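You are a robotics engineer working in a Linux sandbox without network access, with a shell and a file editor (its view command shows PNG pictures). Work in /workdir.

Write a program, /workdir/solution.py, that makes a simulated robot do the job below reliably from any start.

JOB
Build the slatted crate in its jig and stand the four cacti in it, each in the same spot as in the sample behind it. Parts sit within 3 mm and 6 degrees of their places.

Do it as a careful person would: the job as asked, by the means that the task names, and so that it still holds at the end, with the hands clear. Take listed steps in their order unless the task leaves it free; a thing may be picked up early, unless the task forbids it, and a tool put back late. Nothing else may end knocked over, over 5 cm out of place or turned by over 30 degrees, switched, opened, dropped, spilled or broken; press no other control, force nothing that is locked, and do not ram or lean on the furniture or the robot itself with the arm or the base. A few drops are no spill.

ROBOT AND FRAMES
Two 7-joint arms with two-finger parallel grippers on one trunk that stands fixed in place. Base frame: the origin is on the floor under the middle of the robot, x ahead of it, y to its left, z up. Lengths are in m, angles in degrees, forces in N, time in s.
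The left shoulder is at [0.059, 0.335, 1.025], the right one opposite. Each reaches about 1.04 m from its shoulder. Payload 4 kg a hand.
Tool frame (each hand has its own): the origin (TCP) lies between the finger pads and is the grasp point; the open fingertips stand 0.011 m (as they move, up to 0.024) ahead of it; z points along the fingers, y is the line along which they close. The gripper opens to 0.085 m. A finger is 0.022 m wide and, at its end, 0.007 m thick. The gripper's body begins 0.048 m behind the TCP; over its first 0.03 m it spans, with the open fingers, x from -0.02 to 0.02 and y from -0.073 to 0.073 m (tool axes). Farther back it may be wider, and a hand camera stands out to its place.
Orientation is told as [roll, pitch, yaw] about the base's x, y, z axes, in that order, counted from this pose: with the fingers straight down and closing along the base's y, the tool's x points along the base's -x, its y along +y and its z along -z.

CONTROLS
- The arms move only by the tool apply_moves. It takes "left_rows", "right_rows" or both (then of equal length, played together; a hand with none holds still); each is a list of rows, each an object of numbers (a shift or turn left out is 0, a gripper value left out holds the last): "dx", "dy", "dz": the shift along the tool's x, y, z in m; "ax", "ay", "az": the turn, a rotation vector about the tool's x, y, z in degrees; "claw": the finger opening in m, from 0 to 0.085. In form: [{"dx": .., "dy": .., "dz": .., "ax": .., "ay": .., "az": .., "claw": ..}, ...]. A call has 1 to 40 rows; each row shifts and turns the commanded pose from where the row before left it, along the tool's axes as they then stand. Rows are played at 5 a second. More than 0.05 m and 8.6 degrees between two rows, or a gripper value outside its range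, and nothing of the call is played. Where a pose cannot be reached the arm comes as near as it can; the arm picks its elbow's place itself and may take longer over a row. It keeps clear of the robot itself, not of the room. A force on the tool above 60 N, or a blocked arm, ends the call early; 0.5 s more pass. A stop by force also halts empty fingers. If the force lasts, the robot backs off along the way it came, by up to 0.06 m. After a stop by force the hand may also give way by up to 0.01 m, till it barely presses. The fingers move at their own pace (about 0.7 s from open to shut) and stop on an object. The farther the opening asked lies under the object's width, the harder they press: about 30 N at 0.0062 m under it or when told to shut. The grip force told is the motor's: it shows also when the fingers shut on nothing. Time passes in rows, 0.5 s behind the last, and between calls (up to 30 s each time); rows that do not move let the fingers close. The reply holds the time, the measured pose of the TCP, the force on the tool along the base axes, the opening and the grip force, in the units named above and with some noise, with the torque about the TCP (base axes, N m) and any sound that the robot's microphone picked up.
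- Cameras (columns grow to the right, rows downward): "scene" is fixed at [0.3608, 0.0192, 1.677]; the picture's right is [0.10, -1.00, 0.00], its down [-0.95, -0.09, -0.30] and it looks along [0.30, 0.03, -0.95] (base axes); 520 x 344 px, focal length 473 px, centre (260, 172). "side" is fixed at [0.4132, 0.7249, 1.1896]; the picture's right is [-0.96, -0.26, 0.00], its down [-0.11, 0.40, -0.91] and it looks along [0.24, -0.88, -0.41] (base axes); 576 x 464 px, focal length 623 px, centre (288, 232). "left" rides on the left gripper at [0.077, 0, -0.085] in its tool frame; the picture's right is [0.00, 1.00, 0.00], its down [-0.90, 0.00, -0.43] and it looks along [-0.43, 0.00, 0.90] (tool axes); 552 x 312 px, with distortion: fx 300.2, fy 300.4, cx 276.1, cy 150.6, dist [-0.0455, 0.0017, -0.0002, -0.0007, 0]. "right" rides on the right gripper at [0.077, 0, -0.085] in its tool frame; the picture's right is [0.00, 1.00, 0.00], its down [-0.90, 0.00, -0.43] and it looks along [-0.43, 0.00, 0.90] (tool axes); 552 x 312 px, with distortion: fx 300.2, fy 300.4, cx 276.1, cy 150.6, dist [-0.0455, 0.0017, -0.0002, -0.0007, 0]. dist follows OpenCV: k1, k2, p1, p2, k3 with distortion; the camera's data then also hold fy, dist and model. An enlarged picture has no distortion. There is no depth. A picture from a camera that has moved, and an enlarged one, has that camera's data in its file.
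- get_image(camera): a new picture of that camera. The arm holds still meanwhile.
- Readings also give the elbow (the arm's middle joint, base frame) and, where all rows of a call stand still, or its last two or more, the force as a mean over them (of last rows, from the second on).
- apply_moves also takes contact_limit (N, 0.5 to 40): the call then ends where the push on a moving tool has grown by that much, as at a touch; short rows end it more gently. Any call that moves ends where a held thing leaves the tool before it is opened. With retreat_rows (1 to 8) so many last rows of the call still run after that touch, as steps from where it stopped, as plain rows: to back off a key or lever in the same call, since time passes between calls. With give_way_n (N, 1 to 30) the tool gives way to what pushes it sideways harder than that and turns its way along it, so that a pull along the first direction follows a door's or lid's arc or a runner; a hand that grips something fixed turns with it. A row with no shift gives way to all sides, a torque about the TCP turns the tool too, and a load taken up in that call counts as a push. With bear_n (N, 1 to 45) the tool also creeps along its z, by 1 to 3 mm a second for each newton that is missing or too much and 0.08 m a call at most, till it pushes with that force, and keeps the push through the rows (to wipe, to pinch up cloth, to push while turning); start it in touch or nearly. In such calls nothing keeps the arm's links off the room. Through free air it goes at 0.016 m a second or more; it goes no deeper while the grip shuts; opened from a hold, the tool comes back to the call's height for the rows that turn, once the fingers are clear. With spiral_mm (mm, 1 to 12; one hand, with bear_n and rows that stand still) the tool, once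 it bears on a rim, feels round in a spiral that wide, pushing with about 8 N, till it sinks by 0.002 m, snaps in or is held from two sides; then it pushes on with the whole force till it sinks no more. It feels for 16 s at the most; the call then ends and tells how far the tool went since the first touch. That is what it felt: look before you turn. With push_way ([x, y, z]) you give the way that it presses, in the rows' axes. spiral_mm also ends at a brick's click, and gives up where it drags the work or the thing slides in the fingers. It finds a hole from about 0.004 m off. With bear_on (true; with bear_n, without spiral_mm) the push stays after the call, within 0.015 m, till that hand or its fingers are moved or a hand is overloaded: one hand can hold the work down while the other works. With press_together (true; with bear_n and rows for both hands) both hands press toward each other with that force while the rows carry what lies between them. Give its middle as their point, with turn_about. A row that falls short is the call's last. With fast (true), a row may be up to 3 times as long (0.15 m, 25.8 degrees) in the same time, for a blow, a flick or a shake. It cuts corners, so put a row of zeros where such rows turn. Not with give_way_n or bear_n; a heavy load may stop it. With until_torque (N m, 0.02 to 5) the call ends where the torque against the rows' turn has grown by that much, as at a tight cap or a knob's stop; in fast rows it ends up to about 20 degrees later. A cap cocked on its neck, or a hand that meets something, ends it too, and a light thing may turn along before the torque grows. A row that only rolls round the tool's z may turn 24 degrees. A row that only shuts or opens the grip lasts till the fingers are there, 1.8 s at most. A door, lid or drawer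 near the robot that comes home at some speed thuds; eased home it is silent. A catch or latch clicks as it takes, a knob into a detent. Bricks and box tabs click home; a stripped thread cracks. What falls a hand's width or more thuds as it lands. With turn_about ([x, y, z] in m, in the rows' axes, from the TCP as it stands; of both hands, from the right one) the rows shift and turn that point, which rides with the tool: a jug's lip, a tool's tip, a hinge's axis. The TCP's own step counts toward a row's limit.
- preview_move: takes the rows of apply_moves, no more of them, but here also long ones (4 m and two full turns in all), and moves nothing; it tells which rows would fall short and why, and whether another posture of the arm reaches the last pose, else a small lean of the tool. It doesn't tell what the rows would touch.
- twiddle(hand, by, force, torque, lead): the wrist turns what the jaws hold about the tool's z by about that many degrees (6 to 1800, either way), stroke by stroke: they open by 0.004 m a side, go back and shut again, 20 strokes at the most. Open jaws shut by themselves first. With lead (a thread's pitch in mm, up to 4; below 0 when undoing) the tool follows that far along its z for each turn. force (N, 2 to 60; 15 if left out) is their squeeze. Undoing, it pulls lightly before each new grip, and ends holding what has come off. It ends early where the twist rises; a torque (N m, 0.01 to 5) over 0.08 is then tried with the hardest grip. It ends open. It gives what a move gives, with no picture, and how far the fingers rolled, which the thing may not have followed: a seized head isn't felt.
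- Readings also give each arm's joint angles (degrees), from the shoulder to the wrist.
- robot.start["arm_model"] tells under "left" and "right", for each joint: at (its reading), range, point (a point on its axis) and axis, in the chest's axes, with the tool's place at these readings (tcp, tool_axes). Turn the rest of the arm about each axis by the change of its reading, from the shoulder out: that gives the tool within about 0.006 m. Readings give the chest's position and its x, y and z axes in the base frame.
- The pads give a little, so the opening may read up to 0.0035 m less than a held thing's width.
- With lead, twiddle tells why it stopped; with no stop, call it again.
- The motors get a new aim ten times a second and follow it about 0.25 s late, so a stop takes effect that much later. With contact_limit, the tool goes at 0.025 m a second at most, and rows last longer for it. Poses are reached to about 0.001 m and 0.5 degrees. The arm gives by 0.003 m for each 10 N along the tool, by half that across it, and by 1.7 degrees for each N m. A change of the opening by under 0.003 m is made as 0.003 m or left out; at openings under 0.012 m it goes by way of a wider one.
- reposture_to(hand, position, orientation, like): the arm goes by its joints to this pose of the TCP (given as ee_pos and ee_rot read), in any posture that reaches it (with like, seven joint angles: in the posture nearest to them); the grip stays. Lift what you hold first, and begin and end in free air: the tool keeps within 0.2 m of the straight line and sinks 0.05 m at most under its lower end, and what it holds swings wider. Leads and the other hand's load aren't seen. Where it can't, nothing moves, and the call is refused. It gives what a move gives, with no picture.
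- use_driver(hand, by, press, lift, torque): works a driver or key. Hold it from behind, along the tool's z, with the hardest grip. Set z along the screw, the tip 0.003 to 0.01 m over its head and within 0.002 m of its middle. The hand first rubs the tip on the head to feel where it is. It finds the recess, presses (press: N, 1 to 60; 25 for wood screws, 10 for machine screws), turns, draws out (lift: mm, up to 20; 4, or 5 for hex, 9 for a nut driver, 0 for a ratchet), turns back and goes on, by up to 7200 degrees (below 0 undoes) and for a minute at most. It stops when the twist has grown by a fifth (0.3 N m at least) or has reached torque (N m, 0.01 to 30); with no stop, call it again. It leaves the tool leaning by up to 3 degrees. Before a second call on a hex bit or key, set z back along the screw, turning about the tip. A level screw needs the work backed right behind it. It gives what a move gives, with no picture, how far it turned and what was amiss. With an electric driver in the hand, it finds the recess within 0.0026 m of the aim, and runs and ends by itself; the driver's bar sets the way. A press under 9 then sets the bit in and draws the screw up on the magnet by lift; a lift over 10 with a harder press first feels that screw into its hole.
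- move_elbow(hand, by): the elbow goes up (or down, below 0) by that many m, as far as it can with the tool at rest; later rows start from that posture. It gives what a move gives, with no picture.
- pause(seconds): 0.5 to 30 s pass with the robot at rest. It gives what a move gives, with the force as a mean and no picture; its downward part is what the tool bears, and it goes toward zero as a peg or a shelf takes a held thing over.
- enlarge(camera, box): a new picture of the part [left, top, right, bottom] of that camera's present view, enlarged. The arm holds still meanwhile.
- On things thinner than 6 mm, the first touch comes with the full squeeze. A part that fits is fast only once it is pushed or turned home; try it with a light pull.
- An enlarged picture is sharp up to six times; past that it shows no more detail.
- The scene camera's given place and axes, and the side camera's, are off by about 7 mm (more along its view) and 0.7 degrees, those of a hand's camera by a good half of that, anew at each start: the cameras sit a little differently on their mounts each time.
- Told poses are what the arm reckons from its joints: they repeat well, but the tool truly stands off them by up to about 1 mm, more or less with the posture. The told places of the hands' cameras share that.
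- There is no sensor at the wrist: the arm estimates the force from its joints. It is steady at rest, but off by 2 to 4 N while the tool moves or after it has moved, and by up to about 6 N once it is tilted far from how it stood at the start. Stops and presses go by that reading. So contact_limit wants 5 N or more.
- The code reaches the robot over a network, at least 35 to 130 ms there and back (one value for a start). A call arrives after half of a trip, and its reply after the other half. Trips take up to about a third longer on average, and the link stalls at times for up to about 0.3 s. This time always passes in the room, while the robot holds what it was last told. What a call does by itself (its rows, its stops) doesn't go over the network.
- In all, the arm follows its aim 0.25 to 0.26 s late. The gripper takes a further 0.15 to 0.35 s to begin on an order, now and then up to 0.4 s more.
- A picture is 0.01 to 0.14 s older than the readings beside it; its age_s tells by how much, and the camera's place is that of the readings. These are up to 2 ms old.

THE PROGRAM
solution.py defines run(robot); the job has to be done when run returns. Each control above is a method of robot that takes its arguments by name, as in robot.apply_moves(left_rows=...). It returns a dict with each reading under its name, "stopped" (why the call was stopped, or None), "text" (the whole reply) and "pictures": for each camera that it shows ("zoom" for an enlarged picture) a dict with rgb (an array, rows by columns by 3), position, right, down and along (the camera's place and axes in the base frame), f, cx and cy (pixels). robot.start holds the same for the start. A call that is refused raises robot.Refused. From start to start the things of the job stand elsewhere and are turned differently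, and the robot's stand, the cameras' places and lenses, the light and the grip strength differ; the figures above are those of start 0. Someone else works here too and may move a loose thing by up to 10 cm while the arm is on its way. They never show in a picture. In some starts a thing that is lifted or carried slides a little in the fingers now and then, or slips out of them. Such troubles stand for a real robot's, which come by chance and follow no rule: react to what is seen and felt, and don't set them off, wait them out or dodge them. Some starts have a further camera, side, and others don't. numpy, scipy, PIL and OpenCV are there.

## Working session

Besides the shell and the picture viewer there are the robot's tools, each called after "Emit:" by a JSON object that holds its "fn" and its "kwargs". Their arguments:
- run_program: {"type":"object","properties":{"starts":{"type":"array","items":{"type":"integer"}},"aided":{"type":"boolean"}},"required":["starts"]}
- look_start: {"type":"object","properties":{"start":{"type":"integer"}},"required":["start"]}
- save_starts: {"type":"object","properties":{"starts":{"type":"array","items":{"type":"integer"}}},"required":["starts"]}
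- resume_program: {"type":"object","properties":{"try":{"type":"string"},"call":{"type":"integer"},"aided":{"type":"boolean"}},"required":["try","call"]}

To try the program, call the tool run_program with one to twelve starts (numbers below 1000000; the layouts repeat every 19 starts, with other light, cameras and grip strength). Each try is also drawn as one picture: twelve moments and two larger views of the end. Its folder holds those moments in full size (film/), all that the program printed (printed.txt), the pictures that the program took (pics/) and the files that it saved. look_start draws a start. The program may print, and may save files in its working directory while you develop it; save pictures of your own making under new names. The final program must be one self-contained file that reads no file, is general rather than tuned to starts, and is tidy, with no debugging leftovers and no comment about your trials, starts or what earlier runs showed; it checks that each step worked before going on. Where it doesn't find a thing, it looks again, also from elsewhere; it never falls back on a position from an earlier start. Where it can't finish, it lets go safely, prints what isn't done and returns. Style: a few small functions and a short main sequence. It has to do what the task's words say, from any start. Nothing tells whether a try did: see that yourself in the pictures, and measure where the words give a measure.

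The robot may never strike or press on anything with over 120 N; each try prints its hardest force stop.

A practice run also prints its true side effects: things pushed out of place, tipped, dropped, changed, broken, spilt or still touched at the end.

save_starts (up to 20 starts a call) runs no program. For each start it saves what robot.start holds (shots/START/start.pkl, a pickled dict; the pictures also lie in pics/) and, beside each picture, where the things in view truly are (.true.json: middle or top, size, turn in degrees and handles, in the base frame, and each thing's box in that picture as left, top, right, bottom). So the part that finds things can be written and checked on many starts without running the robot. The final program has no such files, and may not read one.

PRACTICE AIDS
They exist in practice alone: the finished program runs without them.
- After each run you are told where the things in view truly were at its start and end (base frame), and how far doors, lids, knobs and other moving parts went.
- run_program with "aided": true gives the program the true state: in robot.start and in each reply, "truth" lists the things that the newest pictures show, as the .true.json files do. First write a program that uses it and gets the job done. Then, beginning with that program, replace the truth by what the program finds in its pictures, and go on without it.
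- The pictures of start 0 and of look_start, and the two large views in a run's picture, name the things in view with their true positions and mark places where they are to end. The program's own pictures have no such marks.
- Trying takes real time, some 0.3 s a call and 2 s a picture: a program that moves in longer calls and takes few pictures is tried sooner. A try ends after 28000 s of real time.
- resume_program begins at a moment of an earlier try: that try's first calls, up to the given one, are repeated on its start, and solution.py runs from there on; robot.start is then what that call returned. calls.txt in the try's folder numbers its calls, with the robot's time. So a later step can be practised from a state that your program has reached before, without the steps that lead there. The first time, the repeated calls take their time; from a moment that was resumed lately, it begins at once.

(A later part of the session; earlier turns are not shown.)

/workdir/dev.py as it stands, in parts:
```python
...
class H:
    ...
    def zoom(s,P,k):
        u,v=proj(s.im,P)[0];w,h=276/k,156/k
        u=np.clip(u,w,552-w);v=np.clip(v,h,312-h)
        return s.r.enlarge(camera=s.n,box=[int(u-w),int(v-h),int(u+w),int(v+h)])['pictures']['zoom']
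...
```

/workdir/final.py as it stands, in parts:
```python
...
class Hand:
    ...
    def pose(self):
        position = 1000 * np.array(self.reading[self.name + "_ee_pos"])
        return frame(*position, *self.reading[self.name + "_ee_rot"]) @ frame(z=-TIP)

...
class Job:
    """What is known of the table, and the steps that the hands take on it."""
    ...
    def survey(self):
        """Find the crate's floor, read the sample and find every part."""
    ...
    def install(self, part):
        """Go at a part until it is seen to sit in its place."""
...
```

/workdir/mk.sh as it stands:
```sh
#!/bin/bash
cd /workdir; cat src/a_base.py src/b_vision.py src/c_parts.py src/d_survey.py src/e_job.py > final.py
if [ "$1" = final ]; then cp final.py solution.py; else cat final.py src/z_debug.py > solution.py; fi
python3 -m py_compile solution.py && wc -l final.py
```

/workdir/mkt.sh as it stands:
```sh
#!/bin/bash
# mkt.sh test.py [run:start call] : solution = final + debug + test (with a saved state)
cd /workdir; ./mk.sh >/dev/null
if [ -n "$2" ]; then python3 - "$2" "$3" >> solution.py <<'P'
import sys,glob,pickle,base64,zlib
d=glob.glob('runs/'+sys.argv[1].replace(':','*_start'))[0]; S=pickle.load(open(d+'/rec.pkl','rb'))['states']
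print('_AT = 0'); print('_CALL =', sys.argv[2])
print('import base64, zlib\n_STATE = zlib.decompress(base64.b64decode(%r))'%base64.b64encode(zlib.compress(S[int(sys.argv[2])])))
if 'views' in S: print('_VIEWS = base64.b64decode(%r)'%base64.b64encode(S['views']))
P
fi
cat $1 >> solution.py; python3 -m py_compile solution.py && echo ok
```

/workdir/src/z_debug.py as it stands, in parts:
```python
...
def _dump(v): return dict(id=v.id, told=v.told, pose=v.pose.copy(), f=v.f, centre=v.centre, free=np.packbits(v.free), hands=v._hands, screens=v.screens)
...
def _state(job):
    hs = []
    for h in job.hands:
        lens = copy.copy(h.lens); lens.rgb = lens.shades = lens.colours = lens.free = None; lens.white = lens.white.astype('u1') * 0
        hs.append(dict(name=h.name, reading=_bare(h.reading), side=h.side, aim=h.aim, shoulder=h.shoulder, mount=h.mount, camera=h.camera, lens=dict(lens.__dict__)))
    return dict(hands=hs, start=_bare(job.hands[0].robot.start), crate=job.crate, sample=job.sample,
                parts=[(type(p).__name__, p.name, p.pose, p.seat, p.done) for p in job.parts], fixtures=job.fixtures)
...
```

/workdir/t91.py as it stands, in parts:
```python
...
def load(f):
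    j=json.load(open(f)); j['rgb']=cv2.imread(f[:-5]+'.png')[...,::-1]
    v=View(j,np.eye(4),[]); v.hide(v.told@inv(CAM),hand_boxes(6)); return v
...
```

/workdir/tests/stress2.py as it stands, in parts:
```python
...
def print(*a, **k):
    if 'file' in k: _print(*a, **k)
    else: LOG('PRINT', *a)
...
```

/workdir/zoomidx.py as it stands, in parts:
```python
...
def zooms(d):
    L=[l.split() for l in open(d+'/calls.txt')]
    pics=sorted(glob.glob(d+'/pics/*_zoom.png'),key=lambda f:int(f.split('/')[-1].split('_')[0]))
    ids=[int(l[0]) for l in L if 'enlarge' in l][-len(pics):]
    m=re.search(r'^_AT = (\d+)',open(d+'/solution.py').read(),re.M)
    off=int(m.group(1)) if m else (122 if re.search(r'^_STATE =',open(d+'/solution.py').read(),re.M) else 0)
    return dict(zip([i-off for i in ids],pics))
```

```bash
cd /workdir && sed -n 278,305p src/e_job.py; ls runs/064_start230/pics | head -8; ls runs/064_start230/pics | grep png | tr '\n' ' ' | cut -c1-3000; echo; ls runs/064_start227/pics | grep png | tr '\n' ' ' | sed 's/_zoom.png//g' | cut -c1-3000; cat show.py; cat tests/stress2.py
```

```text
    def in_the_way(self, part):
        """The loose cacti that crowd a part, the worst first; a cactus may itself have to be taken anew."""
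        cacti = [cactus for cactus in self.loose_cacti() if cactus.pose is not None]
        plans = (best_plan(self.hands, part, part.grips, goals, self.obstacles([part] + cacti))
                 for goals in (self.seats(part), self.parking(part)))
        for wish in filter(None, plans):
            poses = way(wish.hand, part.pose @ wish.grip.pose, part.rise) + [wish.goal @ wish.grip.pose]
            gaps = {cactus: clearance(poses, wish.grip.wide, cactus.spheres()) for cactus in cacti} | {part: 3}
            yield from (cactus for cactus in sorted(cacti, key=gaps.get) if gaps[cactus] <= 3)
        gaps = {cactus: norm(cactus.centre(cactus.pose) - part.centre(part.pose)) for cactus in cacti}
        yield from (cactus for cactus in sorted(cacti, key=gaps.get) if part.tilt > 20 and 0 < gaps[cactus] < 100)

    def clear_the_way(self, part):
        """Stand aside a cactus that is in the way of a part; or else take a twin of the part first."""
        for cactus in self.in_the_way(part):
            plan = self.fetch(cactus, self.parking(cactus))
            if plan:
                return self.stand(plan.hand, cactus, plan.goal)
        spares = [twin for twin in self.twins(part) if not twin.done and not twin.misses]
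        if not spares or len(part.misses) < 2:
            raise Lost(part, "there is no room to take it")
        return part.swap(spares[-1])

    def fetch(self, part, goals):
        """Take a part in a way that suits one of the goals; gives the plan, or None if there is no such way."""
        for _ in range(6):
            plan = best_plan(self.hands, part, part.grips, goals, self.obstacles([part]))
000_left.json
000_left.png
000_right.json
000_right.png
000_scene.json
000_scene.png
000_side.json
000_side.png
000_left.png 000_right.png 000_scene.png 000_side.png 016_zoom.png 018_zoom.png 024_zoom.png 028_zoom.png 032_zoom.png 036_zoom.png 042_zoom.png 046_zoom.png 050_zoom.png 054_zoom.png 068_zoom.png 070_zoom.png 080_zoom.png 082_zoom.png 091_zoom.png 093_zoom.png 1003_zoom.png 1005_zoom.png 1021_zoom.png 1023_zoom.png 1038_zoom.png 103_zoom.png 1040_zoom.png 1055_zoom.png 1057_zoom.png 105_zoom.png 1072_zoom.png 1074_zoom.png 1089_zoom.png 1091_zoom.png 1118_zoom.png 1126_zoom.png 1128_zoom.png 1136_zoom.png 1138_zoom.png 1146_zoom.png 1148_zoom.png 114_zoom.png 1155_zoom.png 1163_zoom.png 1165_zoom.png 116_zoom.png 1173_zoom.png 1181_zoom.png 1183_zoom.png 1190_zoom.png 1198_zoom.png 1200_zoom.png 1207_zoom.png 1216_zoom.png 1218_zoom.png 121_zoom.png 1225_zoom.png 1233_zoom.png 1235_zoom.png 123_zoom.png 1242_zoom.png 1249_zoom.png 1257_zoom.png 1274_zoom.png 1276_zoom.png 1284_zoom.png 1286_zoom.png 1294_zoom.png 1296_zoom.png 1303_zoom.png 1310_zoom.png 1323_zoom.png 1325_zoom.png 132_zoom.png 1333_zoom.png 1335_zoom.png 1343_zoom.png 1345_zoom.png 134_zoom.png 1352_zoom.png 1357_zoom.png 1373_zoom.png 1375_zoom.png 1383_zoom.png 1385_zoom.png 1393_zoom.png 1395_zoom.png 1403_zoom.png 1408_zoom.png 1413_zoom.png 1424_zoom.png 1426_zoom.png 1434_zoom.png 1436_zoom.png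 143_zoom.png 1444_zoom.png 1446_zoom.png 1453_zoom.png 145_zoom.png 1462_zoom.png 1464_zoom.png 1471_zoom.png 1478_zoom.png 1481_zoom.png 1492_zoom.png 1494_zoom.png 1502_zoom.png 1504_zoom.png 1512_zoom.png 1514_zoom.png 1521_zoom.png 1526_zoom.png 1538_zoom.png 1540_zoom.png 1548_zoom.png 154_zoom.png 1550_zoom.png 1558_zoom.png 1560_zoom.png 1567_zoom.png 156_zoom.png 1572_zoom.png 1604_zoom.png 1606_zoom.png 1609_zoom.png 1611_zoom.png 1627_zoom.png 1629_zoom.png 1632_zoom.png 1634_zoom.png 1637_zoom.png 1639_zoom.png 1649_zoom.png 1651_zoom.png 1657_zoom.png 1659_zoom.png 1664_zoom.png 1666_zoom.png 166_zoom.png 1670_zoom.png 1672_zoom.png 1680_zoom.png 1682_zoom.png 1689_zoom.png 168_zoom.png 1696_zoom.png 1716_zoom.png 1718_zoom.png 1726_zoom.png 1728_zoom.png 1737_zoom.png 1739_zoom.png 1746_zoom.png 1754_zoom.png 1756_zoom.png 1764_zoom.png 1766_zoom.png 1774_zoom.png 1776_zoom.png 177_zoom.png 1783_zoom.png 1791_zoom.png 1793_zoom.png 179_zoom.png 1801_zoom.png 1803_zoom.png 1811_zoom.png 1813_zoom.png 1820_zoom.png 1829_zoom.png 1831_zoom.png 1839_zoom.png 1841_zoom.png 1849_zoom.png 1851_zoom.png 1858_zoom.png 1866_zoom.png 1868_zoom.png 1876_zoom.png 1878_zoom.png 1886_zoom.png 1888_zoom.png 188_zoom.png 1895_zoom.png 1903_zoom.png 1905_zoom.png 190_zoom.png 1913_zoom.png 1915_zoom.png 1923_zoom.png 1925_zoom.png 1932_zoom.png 1941_zoom.png 1943_zoom.png 1951_zoom.png 1953_zoom.png 1961_zoom.png 1963_zoom.png 1970_zoom.png 1978_zoom.png 1980_zoom.png 1988_zoom.png 198_zoom.png 1990_zoom.png 1998_zoom.png 2000_zoom.png 2007_zoom.png 2015_zoom.png 2017_zoom.png 201_zoom.png 2025_zoom.png 2027_zoom.png 2035_zoom.png 2037_zoom.png 2044_zoom.png 2053_zoom.png 2055_zoom.png 

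000_left.png 000_right.png 000_scene.png 000_side.png 016 018 024 028 032 036 042 046 050 054 066 068 078 080 089 091 1002 1004 1012 1014 101 1021 1030 1032 1034 1036 103 1044 1046 1054 1056 1064 1066 1073 1081 1083 1085 1087 1096 1098 1106 1108 1116 1118 1125 112 1133 1135 1137 1139 1147 1149 114 1158 1160 1168 1170 1177 1185 1187 1189 1191 1199 1201 1209 1211 1219 1222 1229 1237 1239 123 1241 1243 1251 1253 125 1261 1263 1271 1273 1280 1289 1291 1293 1295 1303 1305 1313 1315 1323 1325 1332 1340 1342 1344 1346 134 1355 1357 1365 1367 136 1375 1377 1384 1392 1394 1396 1398 1406 1408 1416 1418 1426 1428 1436 1444 1446 1448 1450 1458 145 1460 1468 1470 1478 147 1480 1487 1495 1497 1499 1501 1509 1511 1520 1522 1530 1532 1539 1547 1549 1551 1553 1561 1563 156 1571 1573 1581 1583 158 1590 1599 1601 1603 1605 1613 1615 1623 1625 1633 1635 1642 1650 1652 1654 1656 1664 1666 1674 1676 167 1684 1686 1694 169 1702 1704 1706 1708 1716 1718 1726 1728 1736 1738 1745 178 180 189 191 200 202 210 224 226 237 239 248 250 258 272 274 286 288 297 299 308 322 324 329 331 338 340 350 352 359 373 375 380 382 389 391 401 403 410 424 426 431 433 436 438 444 446 452 454 464 466 473 489 491 493 495 502 511 513 521 523 531 533 540 549 551 553 555 563 565 573 575 584 586 593 601 603 605 608 612 614 616 618 625 639 641 646 648 654 656 665 667 675 688 690 693 695 700 703 710 712 721 723 731 733 742 744 752 754 761 769 771 773 775 784 786 794 796 804 806 813 821 824 826 828 836 838 846 848 856 858 865 874 876 878 880 888 890 898 900 908 910 917 926 928 930 932 940 942 950 952 960 962 969 978 980 982 984 992 994 
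import sys,pickle,glob,cv2,numpy as np
from PIL import Image
from mont import mont
d=glob.glob('runs/'+sys.argv[1].replace(':','*_start')+('' if ':' in sys.argv[1] else '*'))[0];R=pickle.load(open(d+'/rec.pkl','rb'))['rec']
k=float(sys.argv[2]);cols=int(sys.argv[3]);ims=[]
Z=__import__("zoomidx").zooms(d)
def pic(i):
    im=np.array(Image.open(Z[i]).convert('RGB'));return cv2.resize(im,None,fx=k,fy=k,interpolation=cv2.INTER_CUBIC)
for a in sys.argv[4:]:
    if a[0]=='p': ims.append(pic(int(a[1:])));continue
    ids=[int(x) for x in a.split('+')]
    for v in R[ids[0]]['views']:
        im=pic(v['id'])
        for n,j in enumerate(ids):
          for i,px in R[j]['traces']:
            if i==v['id']:
                for u,w in(px+.5)*k-.5: cv2.circle(im,(int(u*8),int(w*8)),5,[(255,0,0),(0,80,255),(0,80,255)][n],-1,cv2.LINE_AA,3)
        ims.append(im)
mont(ims,'v/a.png',cols,1)
_drop = dict(plan=[], left=None)
_lift = Job.lift
def _lift2(s, hand, part, *a):
    _drop['left'] = _drop['plan'].pop(0) if _drop['plan'] and part is _drop['part'] else None
    return _lift(s, hand, part, *a)
Job.lift = _lift2
_play = Hand.play
def _play2(s, rows, **k):
    n = _drop['left']
    if n is None or not s.load or k: return _play(s, rows, **k)
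    if n >= len(rows) - 1:
        _drop['left'] = max(n - len(rows) - 2, 0); return _play(s, rows, **k)
    _drop['left'] = None; w = s.opening
    rows = [dict(r) for r in rows[:n + 3]]; rows[n]['claw'] = min(w + 8, 85) / 1000
    _play(s, rows, **k); _play(s, [{'dx': 0.0}]); _play(s, [{'claw': 0.0}, {'dx': 0.0}]); LOG('DROPPED at', _six(s.pose))
    return False
Hand.play = _play2
_swap = Part.swap
def _swap2(a, b):
    _drop['stop'] = True; return _swap(a, b)
Part.swap = _swap2
def _stress(job, seed, share):
    rng = np.random.default_rng(seed); bad = []; out = []
    for part in [p for p in job.parts if not p.done]:
        if isinstance(part, Slat) and any(isinstance(b, Side) or b.seat[1, 3] == part.seat[1, 3] for b in bad): continue
        if isinstance(part, Cactus): break
        n = int(rng.integers(17, 29)); _drop.update(plan=[n] if rng.random() < share and isinstance(part, Slat) and 'stop' not in _drop else [], part=part); tag = len(_drop['plan']); t = _t[0]
        try: job.install(part)
        except Stuck as e: bad.append(part)
        if tag or not part.done: out.append('%s n%d@%d %s' % (part.name.split()[0], n, t, 'ok' if part.done else 'FAIL'))
        if bad: break
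    job.put_back()
    for h in job.hands: h.rest()
    _print(out)
def print(*a, **k):
    if 'file' in k: _print(*a, **k)
    else: LOG('PRINT', *a)
def _run(robot):
    if '_STATE' in globals(): job = _restore(robot, _STATE)
    else: job = Job(robot); job.survey()
    _stress(job, int(1e4 * abs(job.hands[0].mount[0, 3])) + SEED, SHARE)
SEED, SHARE = 0, 0.7
```

```bash
cd /workdir && cat > contact.py <<'E'
import sys,glob,os,re,cv2,numpy as np
d=sys.argv[1]; lo,hi=int(sys.argv[2]),int(sys.argv[3]); w=int(sys.argv[4]); cols=int(sys.argv[5])
fs=sorted((int(os.path.basename(f).split('_')[0]),f) for f in glob.glob(d+'/pics/*zoom.png'))
fs=[(n,f) for n,f in fs if lo<=n<=hi]
if len(sys.argv)>6: keep=set(map(int,sys.argv[6:])); fs=[(n,f) for n,f in fs if n in keep]
ims=[]
for n,f in fs:
    im=cv2.imread(f); im=cv2.resize(im,(w,int(w*312/552)),interpolation=cv2.INTER_AREA if w<im.shape[1] else cv2.INTER_CUBIC); cv2.putText(im,str(n),(2,14),0,0.5,(0,255,255),1); ims.append(im)
while len(ims)%cols: ims.append(ims[0]*0)
cv2.imwrite(os.environ.get('O','v/a.png'),np.vstack([np.hstack(ims[i:i+cols]) for i in range(0,len(ims),cols)])); print([n for n,f in fs])
E
python3 contact.py runs/064_start230 195 760 250 6; O=v/b.png python3 contact.py runs/064_start227 700 830 400 4; cat zoomidx.py
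```

```text
[198, 201, 208, 222, 231, 233, 241, 243, 252, 254, 262, 271, 273, 281, 290, 292, 300, 309, 311, 319, 328, 330, 337, 346, 348, 355, 363, 381, 383, 391, 393, 402, 404, 411, 420, 422, 429, 438, 440, 447, 456, 458, 465, 474, 476, 483, 492, 494, 501, 509, 525, 527, 536, 538, 546, 548, 555, 564, 566, 573, 582, 584, 591, 599, 601, 609, 617, 619, 626, 635, 637, 644, 649, 657, 666, 673, 680, 688, 696, 698, 706, 708, 716, 718, 725, 734, 736, 743, 751, 753, 760]
[700, 703, 710, 712, 721, 723, 731, 733, 742, 744, 752, 754, 761, 769, 771, 773, 775, 784, 786, 794, 796, 804, 806, 813, 821, 824, 826, 828]
import glob,re
def zooms(d):
    L=[l.split() for l in open(d+'/calls.txt')]
    pics=sorted(glob.glob(d+'/pics/*_zoom.png'),key=lambda f:int(f.split('/')[-1].split('_')[0]))
    ids=[int(l[0]) for l in L if 'enlarge' in l][-len(pics):]
    m=re.search(r'^_AT = (\d+)',open(d+'/solution.py').read(),re.M)
    off=int(m.group(1)) if m else (122 if re.search(r'^_STATE =',open(d+'/solution.py').read(),re.M) else 0)
    return dict(zip([i-off for i in ids],pics))
```

View /workdir/v/a.png

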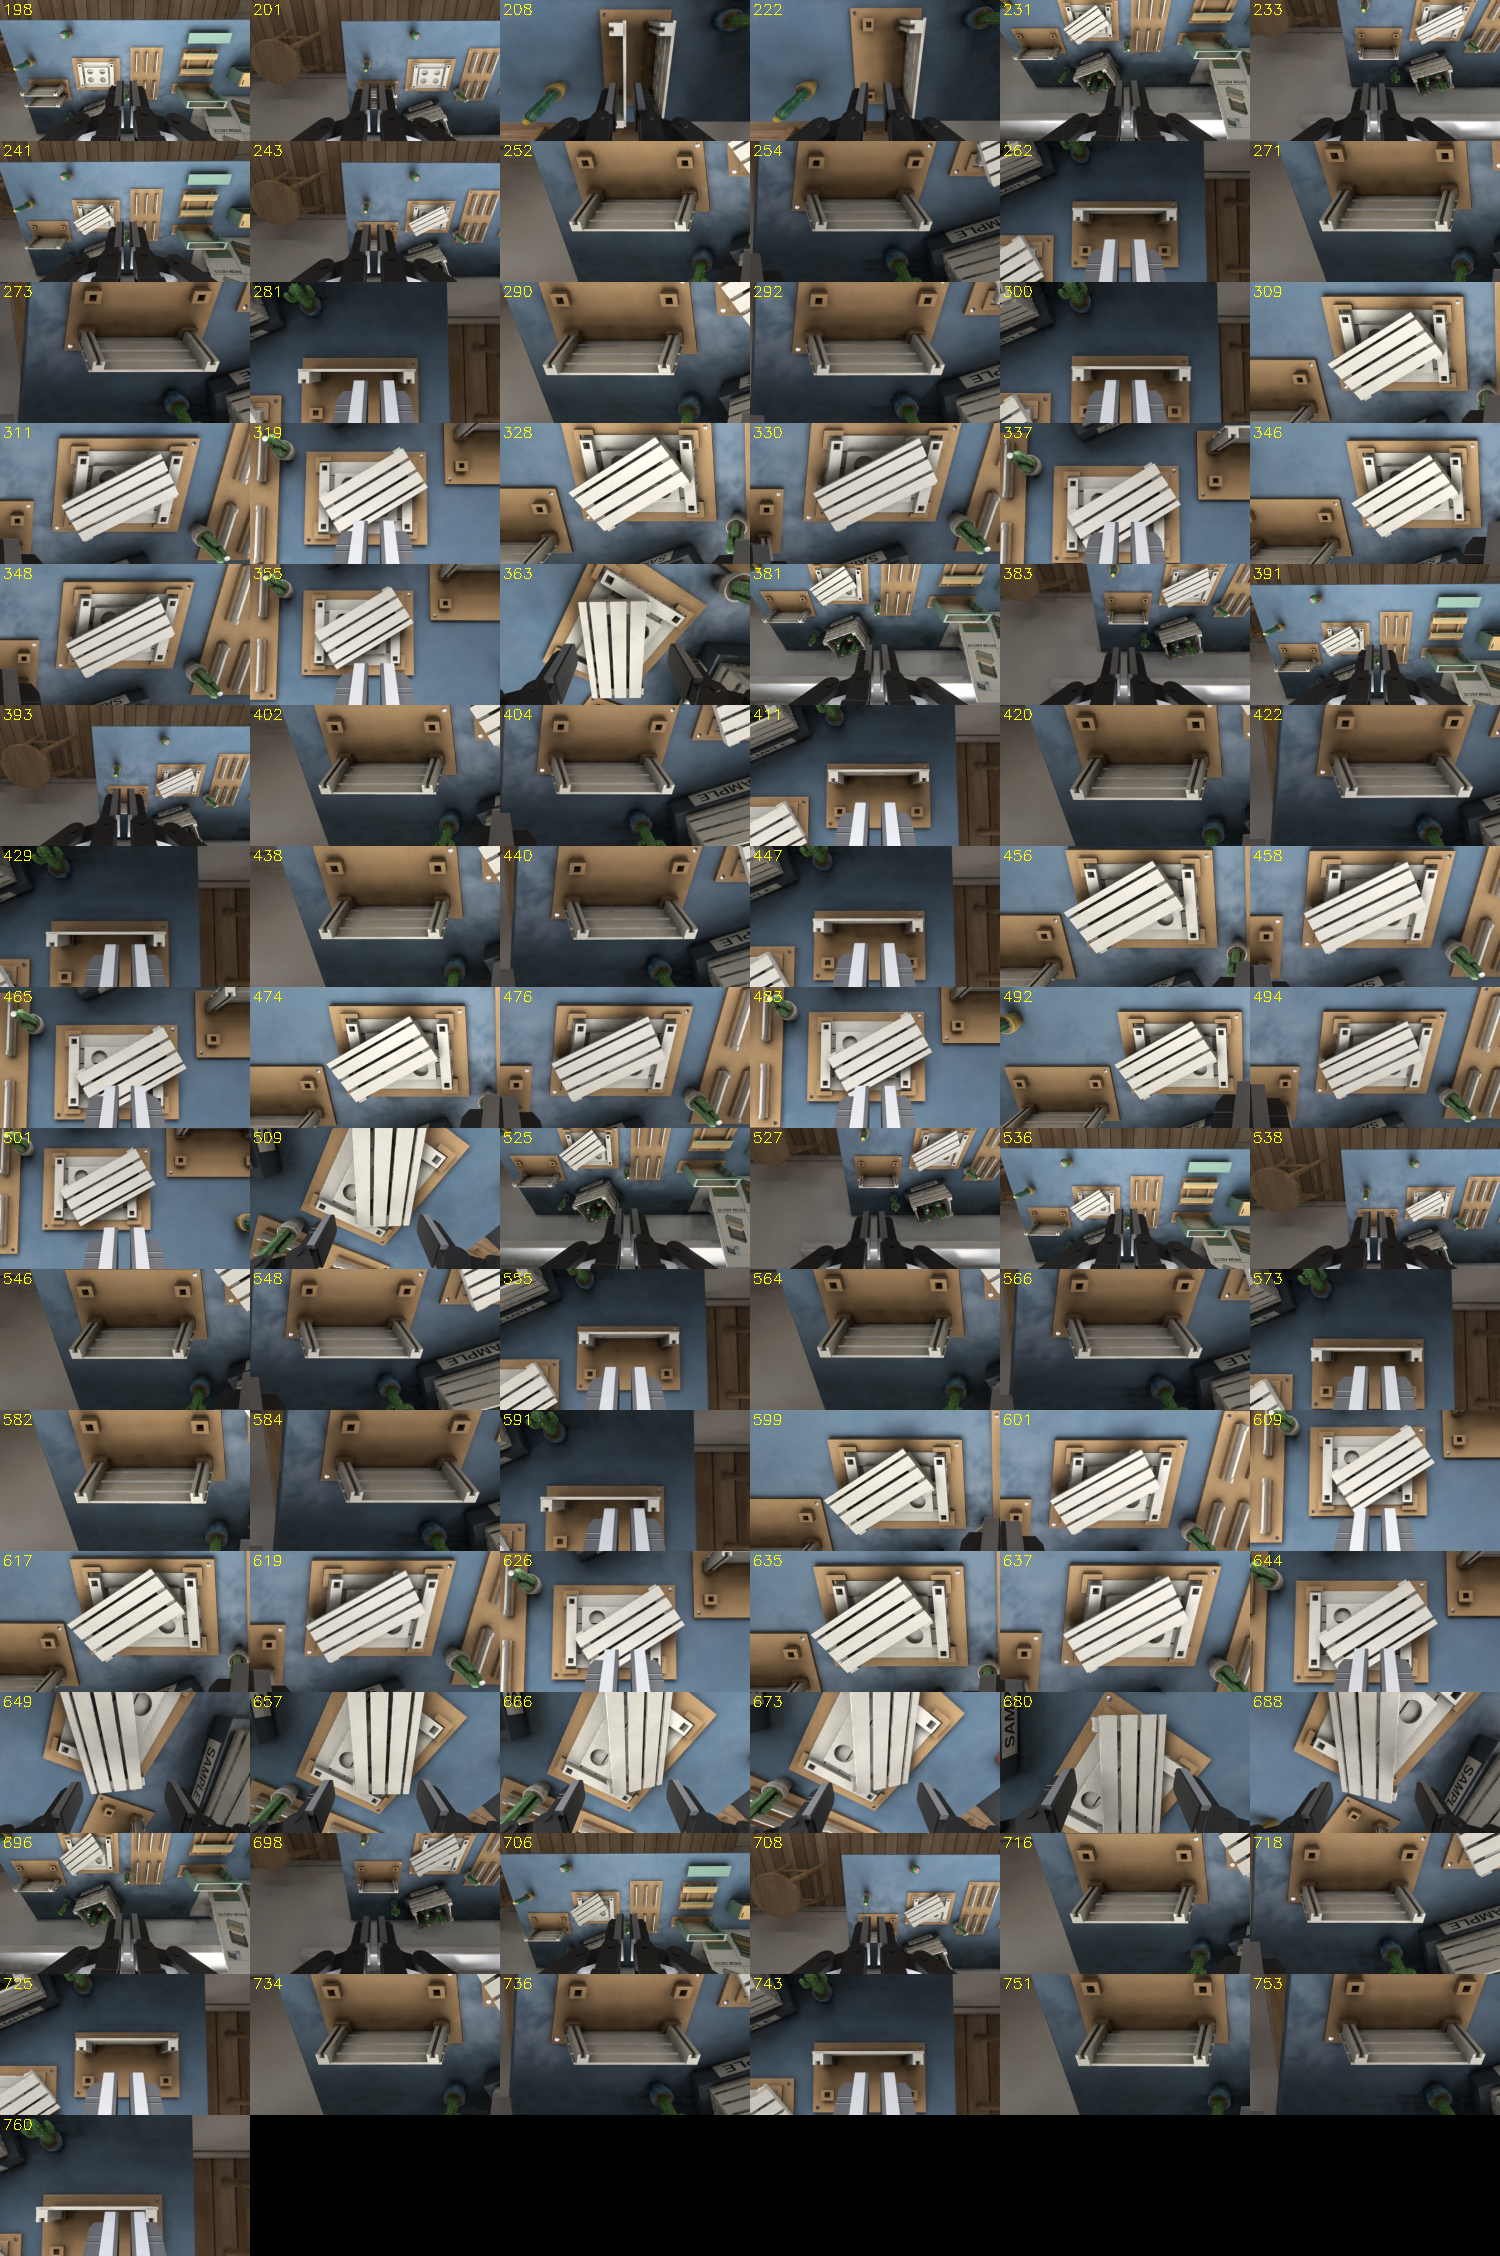

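View /workdir/v/b.png

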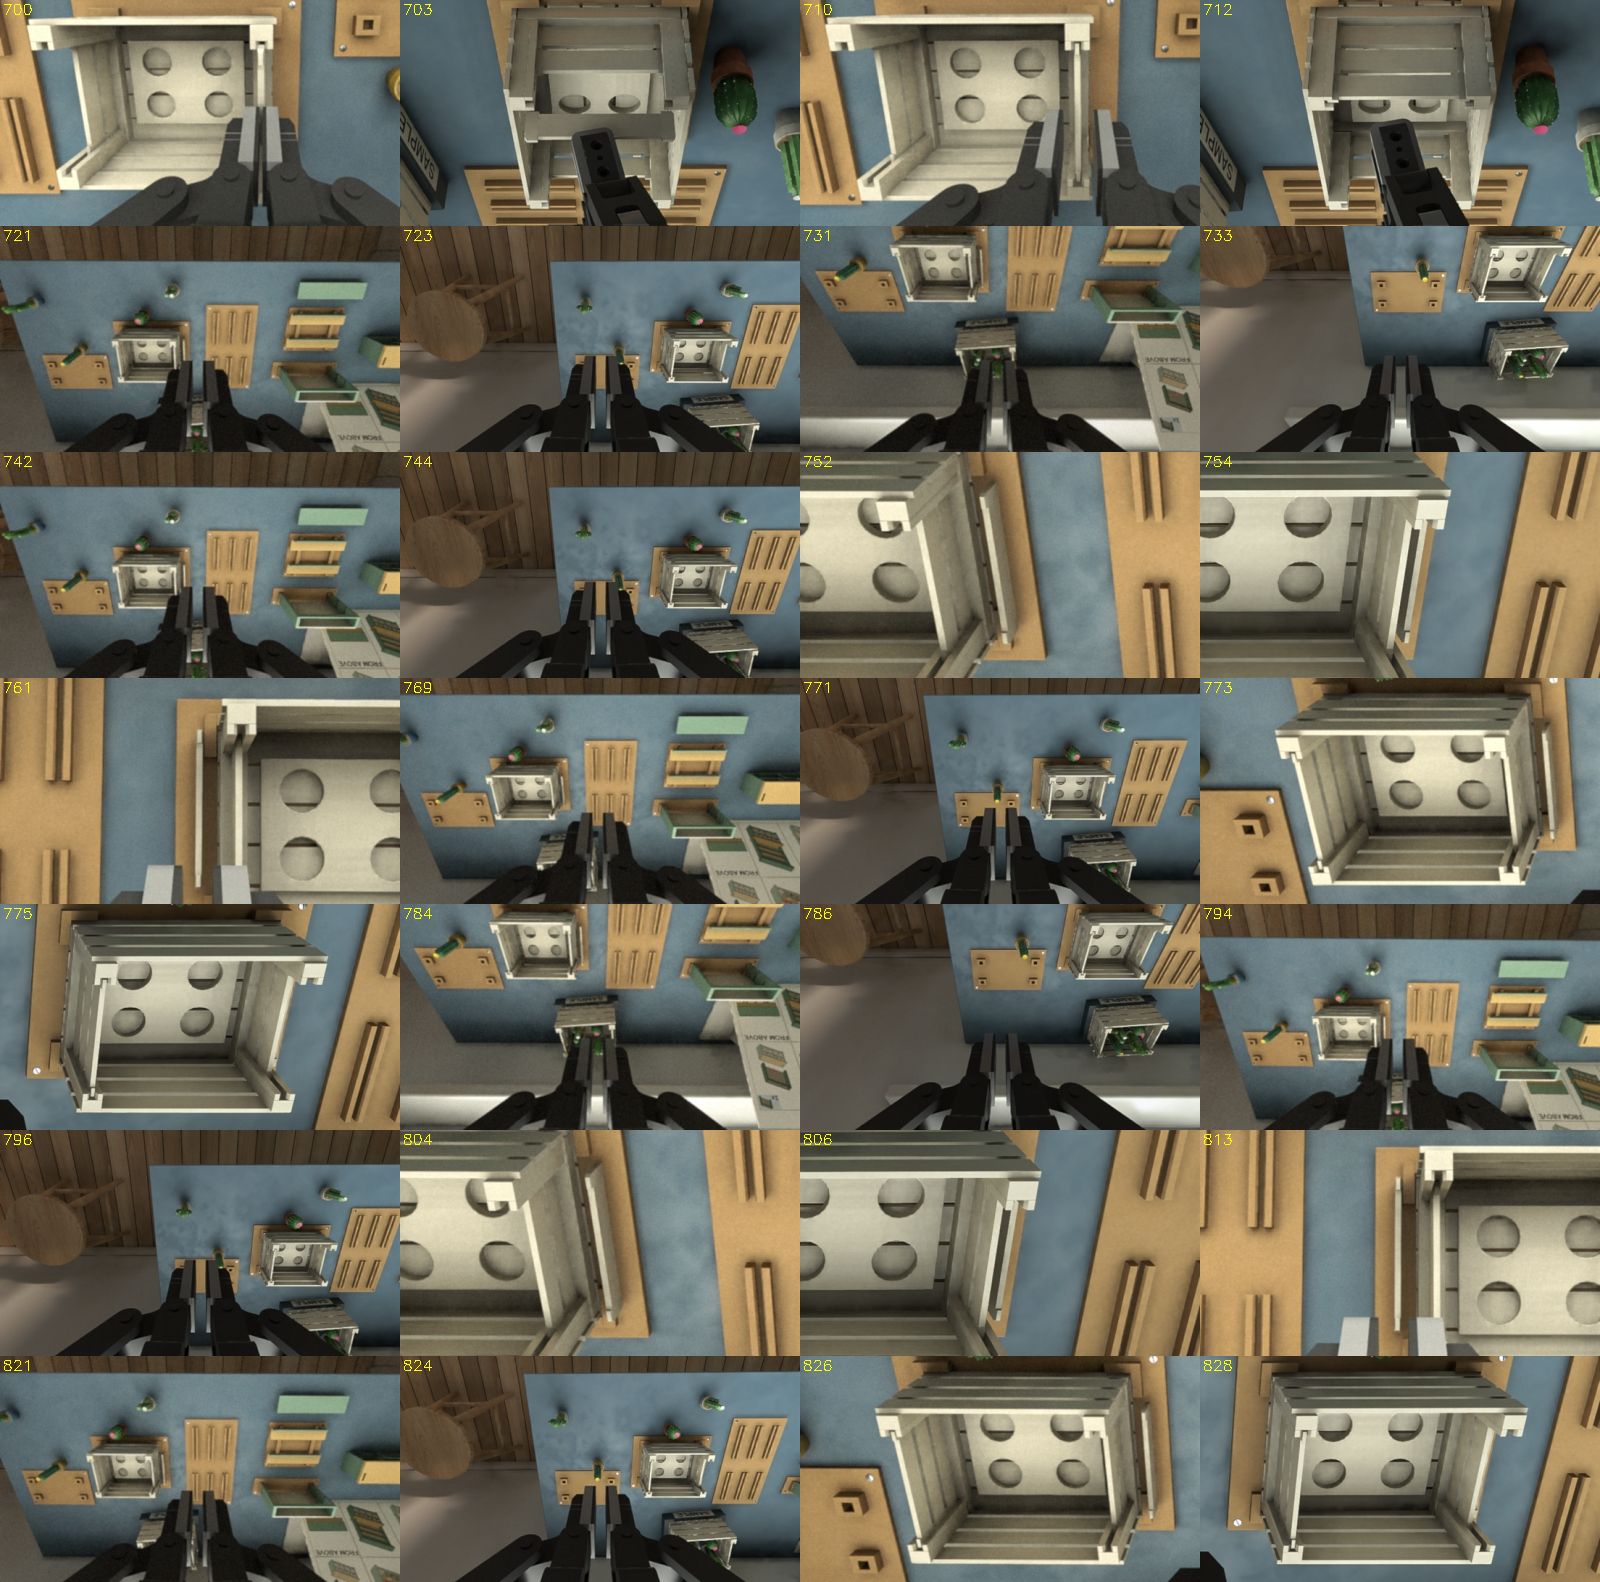

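```bash
cd /workdir && python3 - <<'E'
import glob,os,cv2,numpy as np
d='runs/064_start230'
fs=sorted((int(os.path.basename(f).split('_')[0]),f) for f in glob.glob(d+'/pics/*zoom.png'))
import json
print(json.load(open(fs[60][1].replace('.png','.json'))))
keep=[]
for n,f in fs:
    if 770<n<1760:
        j=json.load(open(f.replace('.png','.json')))
        p=j['position']
        if p[2]<1.02 : keep.append(n)
print(' '.join(map(str,keep)))
open('/tmp/keep','w').write(' '.join(map(str,keep)))
E
python3 contact.py runs/064_start230 770 1760 270 6 $(cat /tmp/keep) >/dev/null; cat runs/064_start230/printed.txt | head -16
```

```text
{'position': [0.634, 0.097, 0.8956], 'right': [0.8594, 0.5113, 0.0009], 'down': [0.4616, -0.7765, 0.4289], 'along': [0.2201, -0.3682, -0.9034], 'f': 321.7, 'cx': 265.2, 'cy': 131.3, 'age_s': 0.048}
818 831 849 866 883 900 917 935 952 969 986 1003 1021 1038 1055 1072 1089 1118 1249 1257 1310 1357 1408 1413 1478 1481 1526 1572 1604 1609 1627 1632 1637 1649 1659 1666 1672 1696
side: it slipped out of the fingers
side: it is not where it was seen
side: the fingers did not get hold of it
side: the fingers did not get hold of it
side: it slipped out of the fingers
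side: it cannot be made out clearly
side: it will not go in
side: it is not where it was seen
side: the fingers did not get hold of it
side: the fingers did not get hold of it
side: the fingers did not get hold of it
side: the fingers did not get hold of it
side: the fingers did not get hold of it
side: the fingers did not get hold of it
side: there is no room to take it
side: there is no room to take it
```

View /workdir/v/a.png

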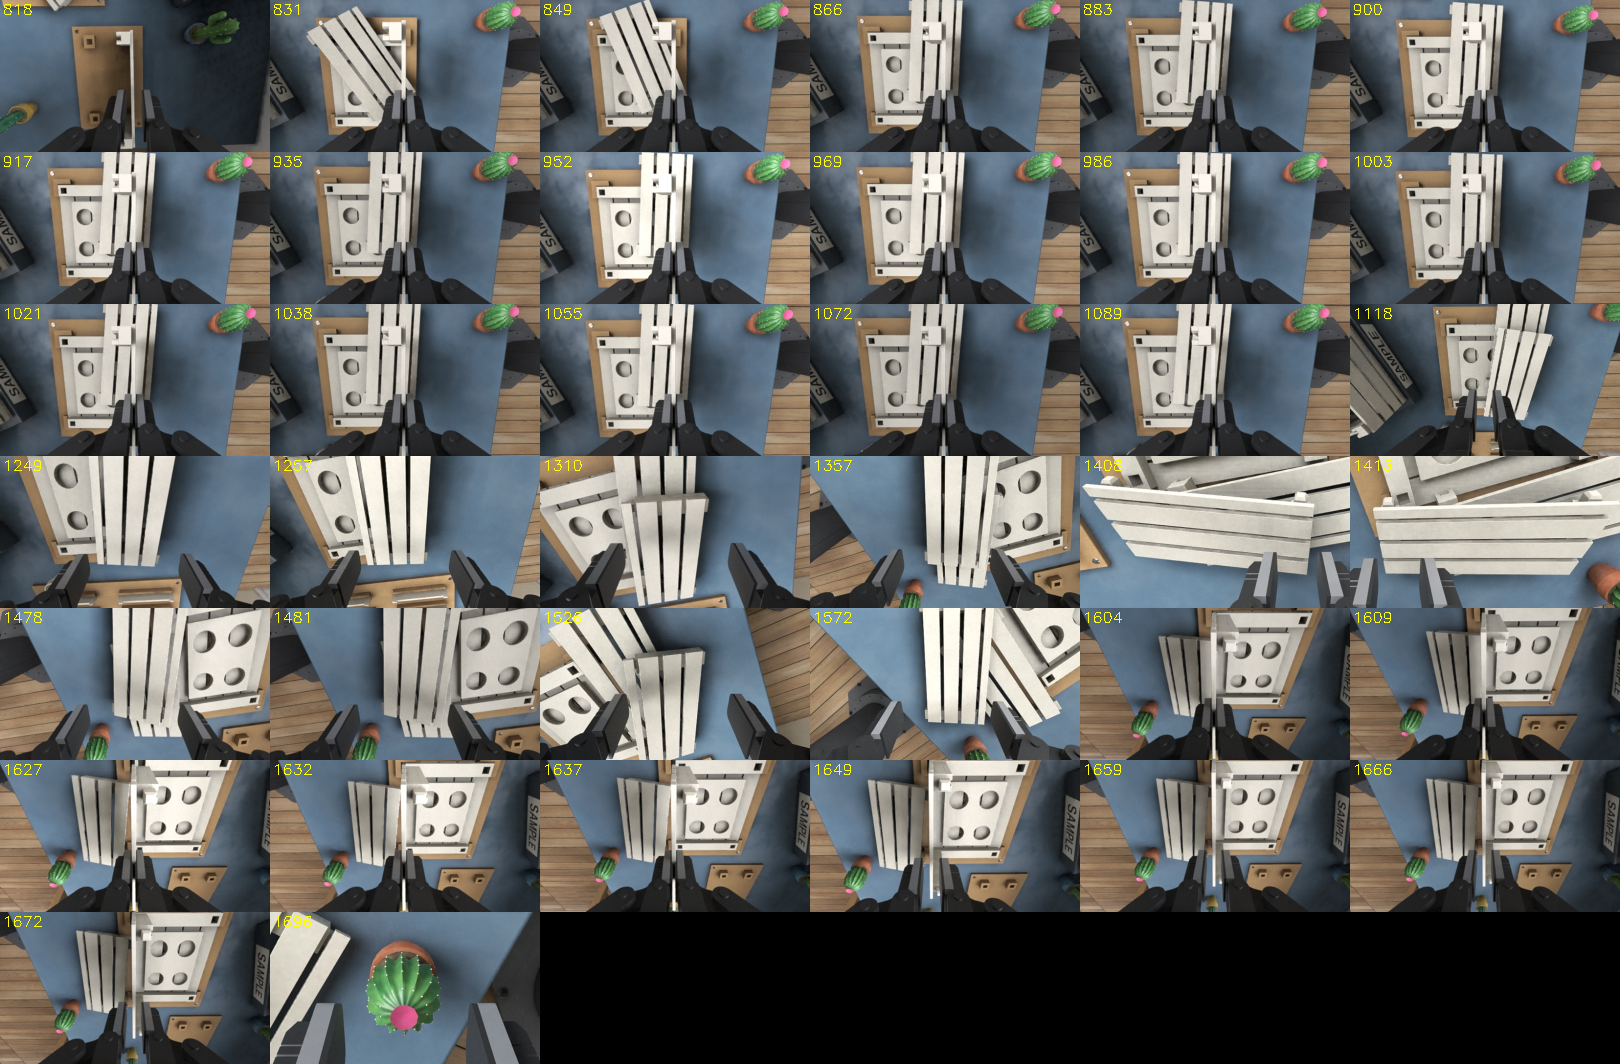

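```bash
cd /workdir && cp -r src src_064 && cat > tests/first.py <<'E'
class _Enough(Exception): pass
_search = Job.search
def _search2(s, part):
    if _t[0] > LIMIT: raise _Enough()
    return _search(s, part)
Job.search = _search2
def _run(robot):
    job = Job(robot); job.survey()
    try:
        if job.parts[-4].pose[0, 3] < 560 and job.parts[-4].pose[1, 3] < -40: job.install(job.parts[0])
        else:
            _states['views'] = pickle.dumps([(cv2.imencode('.jpg', v.rgb.astype('u1'), [1, 97])[1].tobytes(), _dump(v)) for v in job.first_views])
            _states[0] = pickle.dumps(_state(job))
    except _Enough: pass
LIMIT = 420
E
./mkt.sh tests/first.py
```

```text
ok
```

Emit:
{"fn": "run_program", "kwargs": {"starts": [230,227], "aided": true}}

```text
start 230: the program ran to its end; ended at 646 s after 345 calls; force stops 0; side effects: none; picture: runs/065_start230/film.png
truly, at the start (base frame, m): slatted crate side middle [0.726, -0.185, 0.769], turned -90.0 degrees; slatted crate side middle [0.774, -0.185, 0.769], turned -90.0 degrees; eared end slat middle [0.626, 0.231, 0.744], turned -90.0 degrees; eared end slat middle [0.626, 0.195, 0.744], turned -90.0 degrees; eared end slat middle [0.626, 0.159, 0.744], turned -90.0 degrees; eared end slat middle [0.74, 0.231, 0.744], turned -90.0 degrees; eared end slat middle [0.74, 0.195, 0.744], turned -90.0 degrees; eared end slat middle [0.74, 0.159, 0.744], turned -90.0 degrees; big potted barrel cactus middle [0.522, -0.072, 0.76], turned -165.0 degrees; big potted cluster cactus middle [0.744, 0.125, 0.77], turned -147.0 degrees; big potted saguaro cactus middle [0.869, -0.12, 0.777], turned -65.0 degrees; big potted column cactus middle [0.623, -0.227, 0.772], turned 62.0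 degrees; crate floor middle [0.678, 0.01, 0.742], turned -90.0 degrees; dresser cornice middle [0.537, 0.4, 0.739], turned -90.0 degrees; dresser shelf middle [0.601, 0.385, 0.748], turned -90.0 degrees; dresser shelf middle [0.659, 0.385, 0.748], turned -90.0 degrees
truly, at the end (base frame, m): slatted crate side middle [0.699, 0.004, 0.756], turned 137.0 degrees; slatted crate side middle [0.774, -0.185, 0.769], turned -90.0 degrees; eared end slat middle [0.626, 0.231, 0.744], turned -90.0 degrees; eared end slat middle [0.626, 0.195, 0.744], turned -90.0 degrees; eared end slat middle [0.626, 0.159, 0.744], turned -90.0 degrees; eared end slat middle [0.74, 0.231, 0.744], turned -90.0 degrees; eared end slat middle [0.74, 0.195, 0.744], turned -90.0 degrees; eared end slat middle [0.74, 0.159, 0.744], turned -90.0 degrees; big potted barrel cactus middle [0.522, -0.072, 0.76], turned -165.0 degrees; big potted cluster cactus middle [0.744, 0.125, 0.77], turned -147.0 degrees; big potted saguaro cactus middle [0.869, -0.12, 0.777], turned -65.0 degrees; big potted column cactus middle [0.623, -0.227, 0.772], turned 62.0 degrees; crate floor middle [0.679, 0.009, 0.742], turned -90.0 degrees; finished sample crate middle [0.87, 0.014, 0.792], turned -66.0 degrees; dresser shelf middle [0.659, 0.385, 0.748], turned -90.0 degrees; dresser shelf middle [0.601, 0.385, 0.748], turned -90.0 degrees
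side: it slipped out of the fingers
side: it is not where it was seen
side: the fingers did not get hold of it

start 227: the program ran to its end; ended at 219 s after 165 calls; force stops 0; side effects: none; picture: runs/065_start227/film.png
truly, at the start (base frame, m): slatted crate side middle [0.727, -0.185, 0.769], turned -90.0 degrees; slatted crate side middle [0.775, -0.185, 0.769], turned -90.0 degrees; eared end slat middle [0.626, 0.231, 0.744], turned -90.0 degrees; eared end slat middle [0.626, 0.195, 0.744], turned -90.0 degrees; eared end slat middle [0.626, 0.159, 0.744], turned -90.0 degrees; eared end slat middle [0.74, 0.231, 0.744], turned -90.0 degrees; eared end slat middle [0.74, 0.195, 0.744], turned -90.0 degrees; eared end slat middle [0.74, 0.159, 0.744], turned -90.0 degrees; big potted barrel cactus middle [0.592, -0.002, 0.76], turned 48.0 degrees; big potted cluster cactus middle [0.536, 0.066, 0.77], turned -166.0 degrees; big potted saguaro cactus middle [0.564, -0.233, 0.777], turned 81.0 degrees; big potted column cactus middle [0.679, -0.159, 0.772], turned 120.0 degrees; dresser shelf middle [0.601, 0.385, 0.748], turned -90.0 degrees; dresser cornice middle [0.537, 0.4, 0.739], turned -90.0 degrees; dresser shelf middle [0.659, 0.385, 0.748], turned -90.0 degrees; plate rack middle [0.74, 0.385, 0.787], turned -90.0 degrees
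truly, at the end (base frame, m): slatted crate side middle [0.727, -0.185, 0.769], turned -90.0 degrees; slatted crate side middle [0.775, -0.185, 0.769], turned -90.0 degrees; eared end slat middle [0.626, 0.231, 0.744], turned -90.0 degrees; eared end slat middle [0.626, 0.195, 0.744], turned -90.0 degrees; eared end slat middle [0.626, 0.159, 0.744], turned -90.0 degrees; eared end slat middle [0.74, 0.231, 0.744], turned -90.0 degrees; eared end slat middle [0.74, 0.195, 0.744], turned -90.0 degrees; eared end slat middle [0.74, 0.159, 0.744], turned -90.0 degrees; big potted barrel cactus middle [0.592, -0.002, 0.76], turned 48.0 degrees; big potted cluster cactus middle [0.536, 0.066, 0.77], turned -166.0 degrees; big potted saguaro cactus middle [0.564, -0.233, 0.777], turned 81.0 degrees; big potted column cactus middle [0.679, -0.159, 0.772], turned 120.0 degrees; crate floor middle [0.678, 0.01, 0.742], turned -90.0 degrees
```

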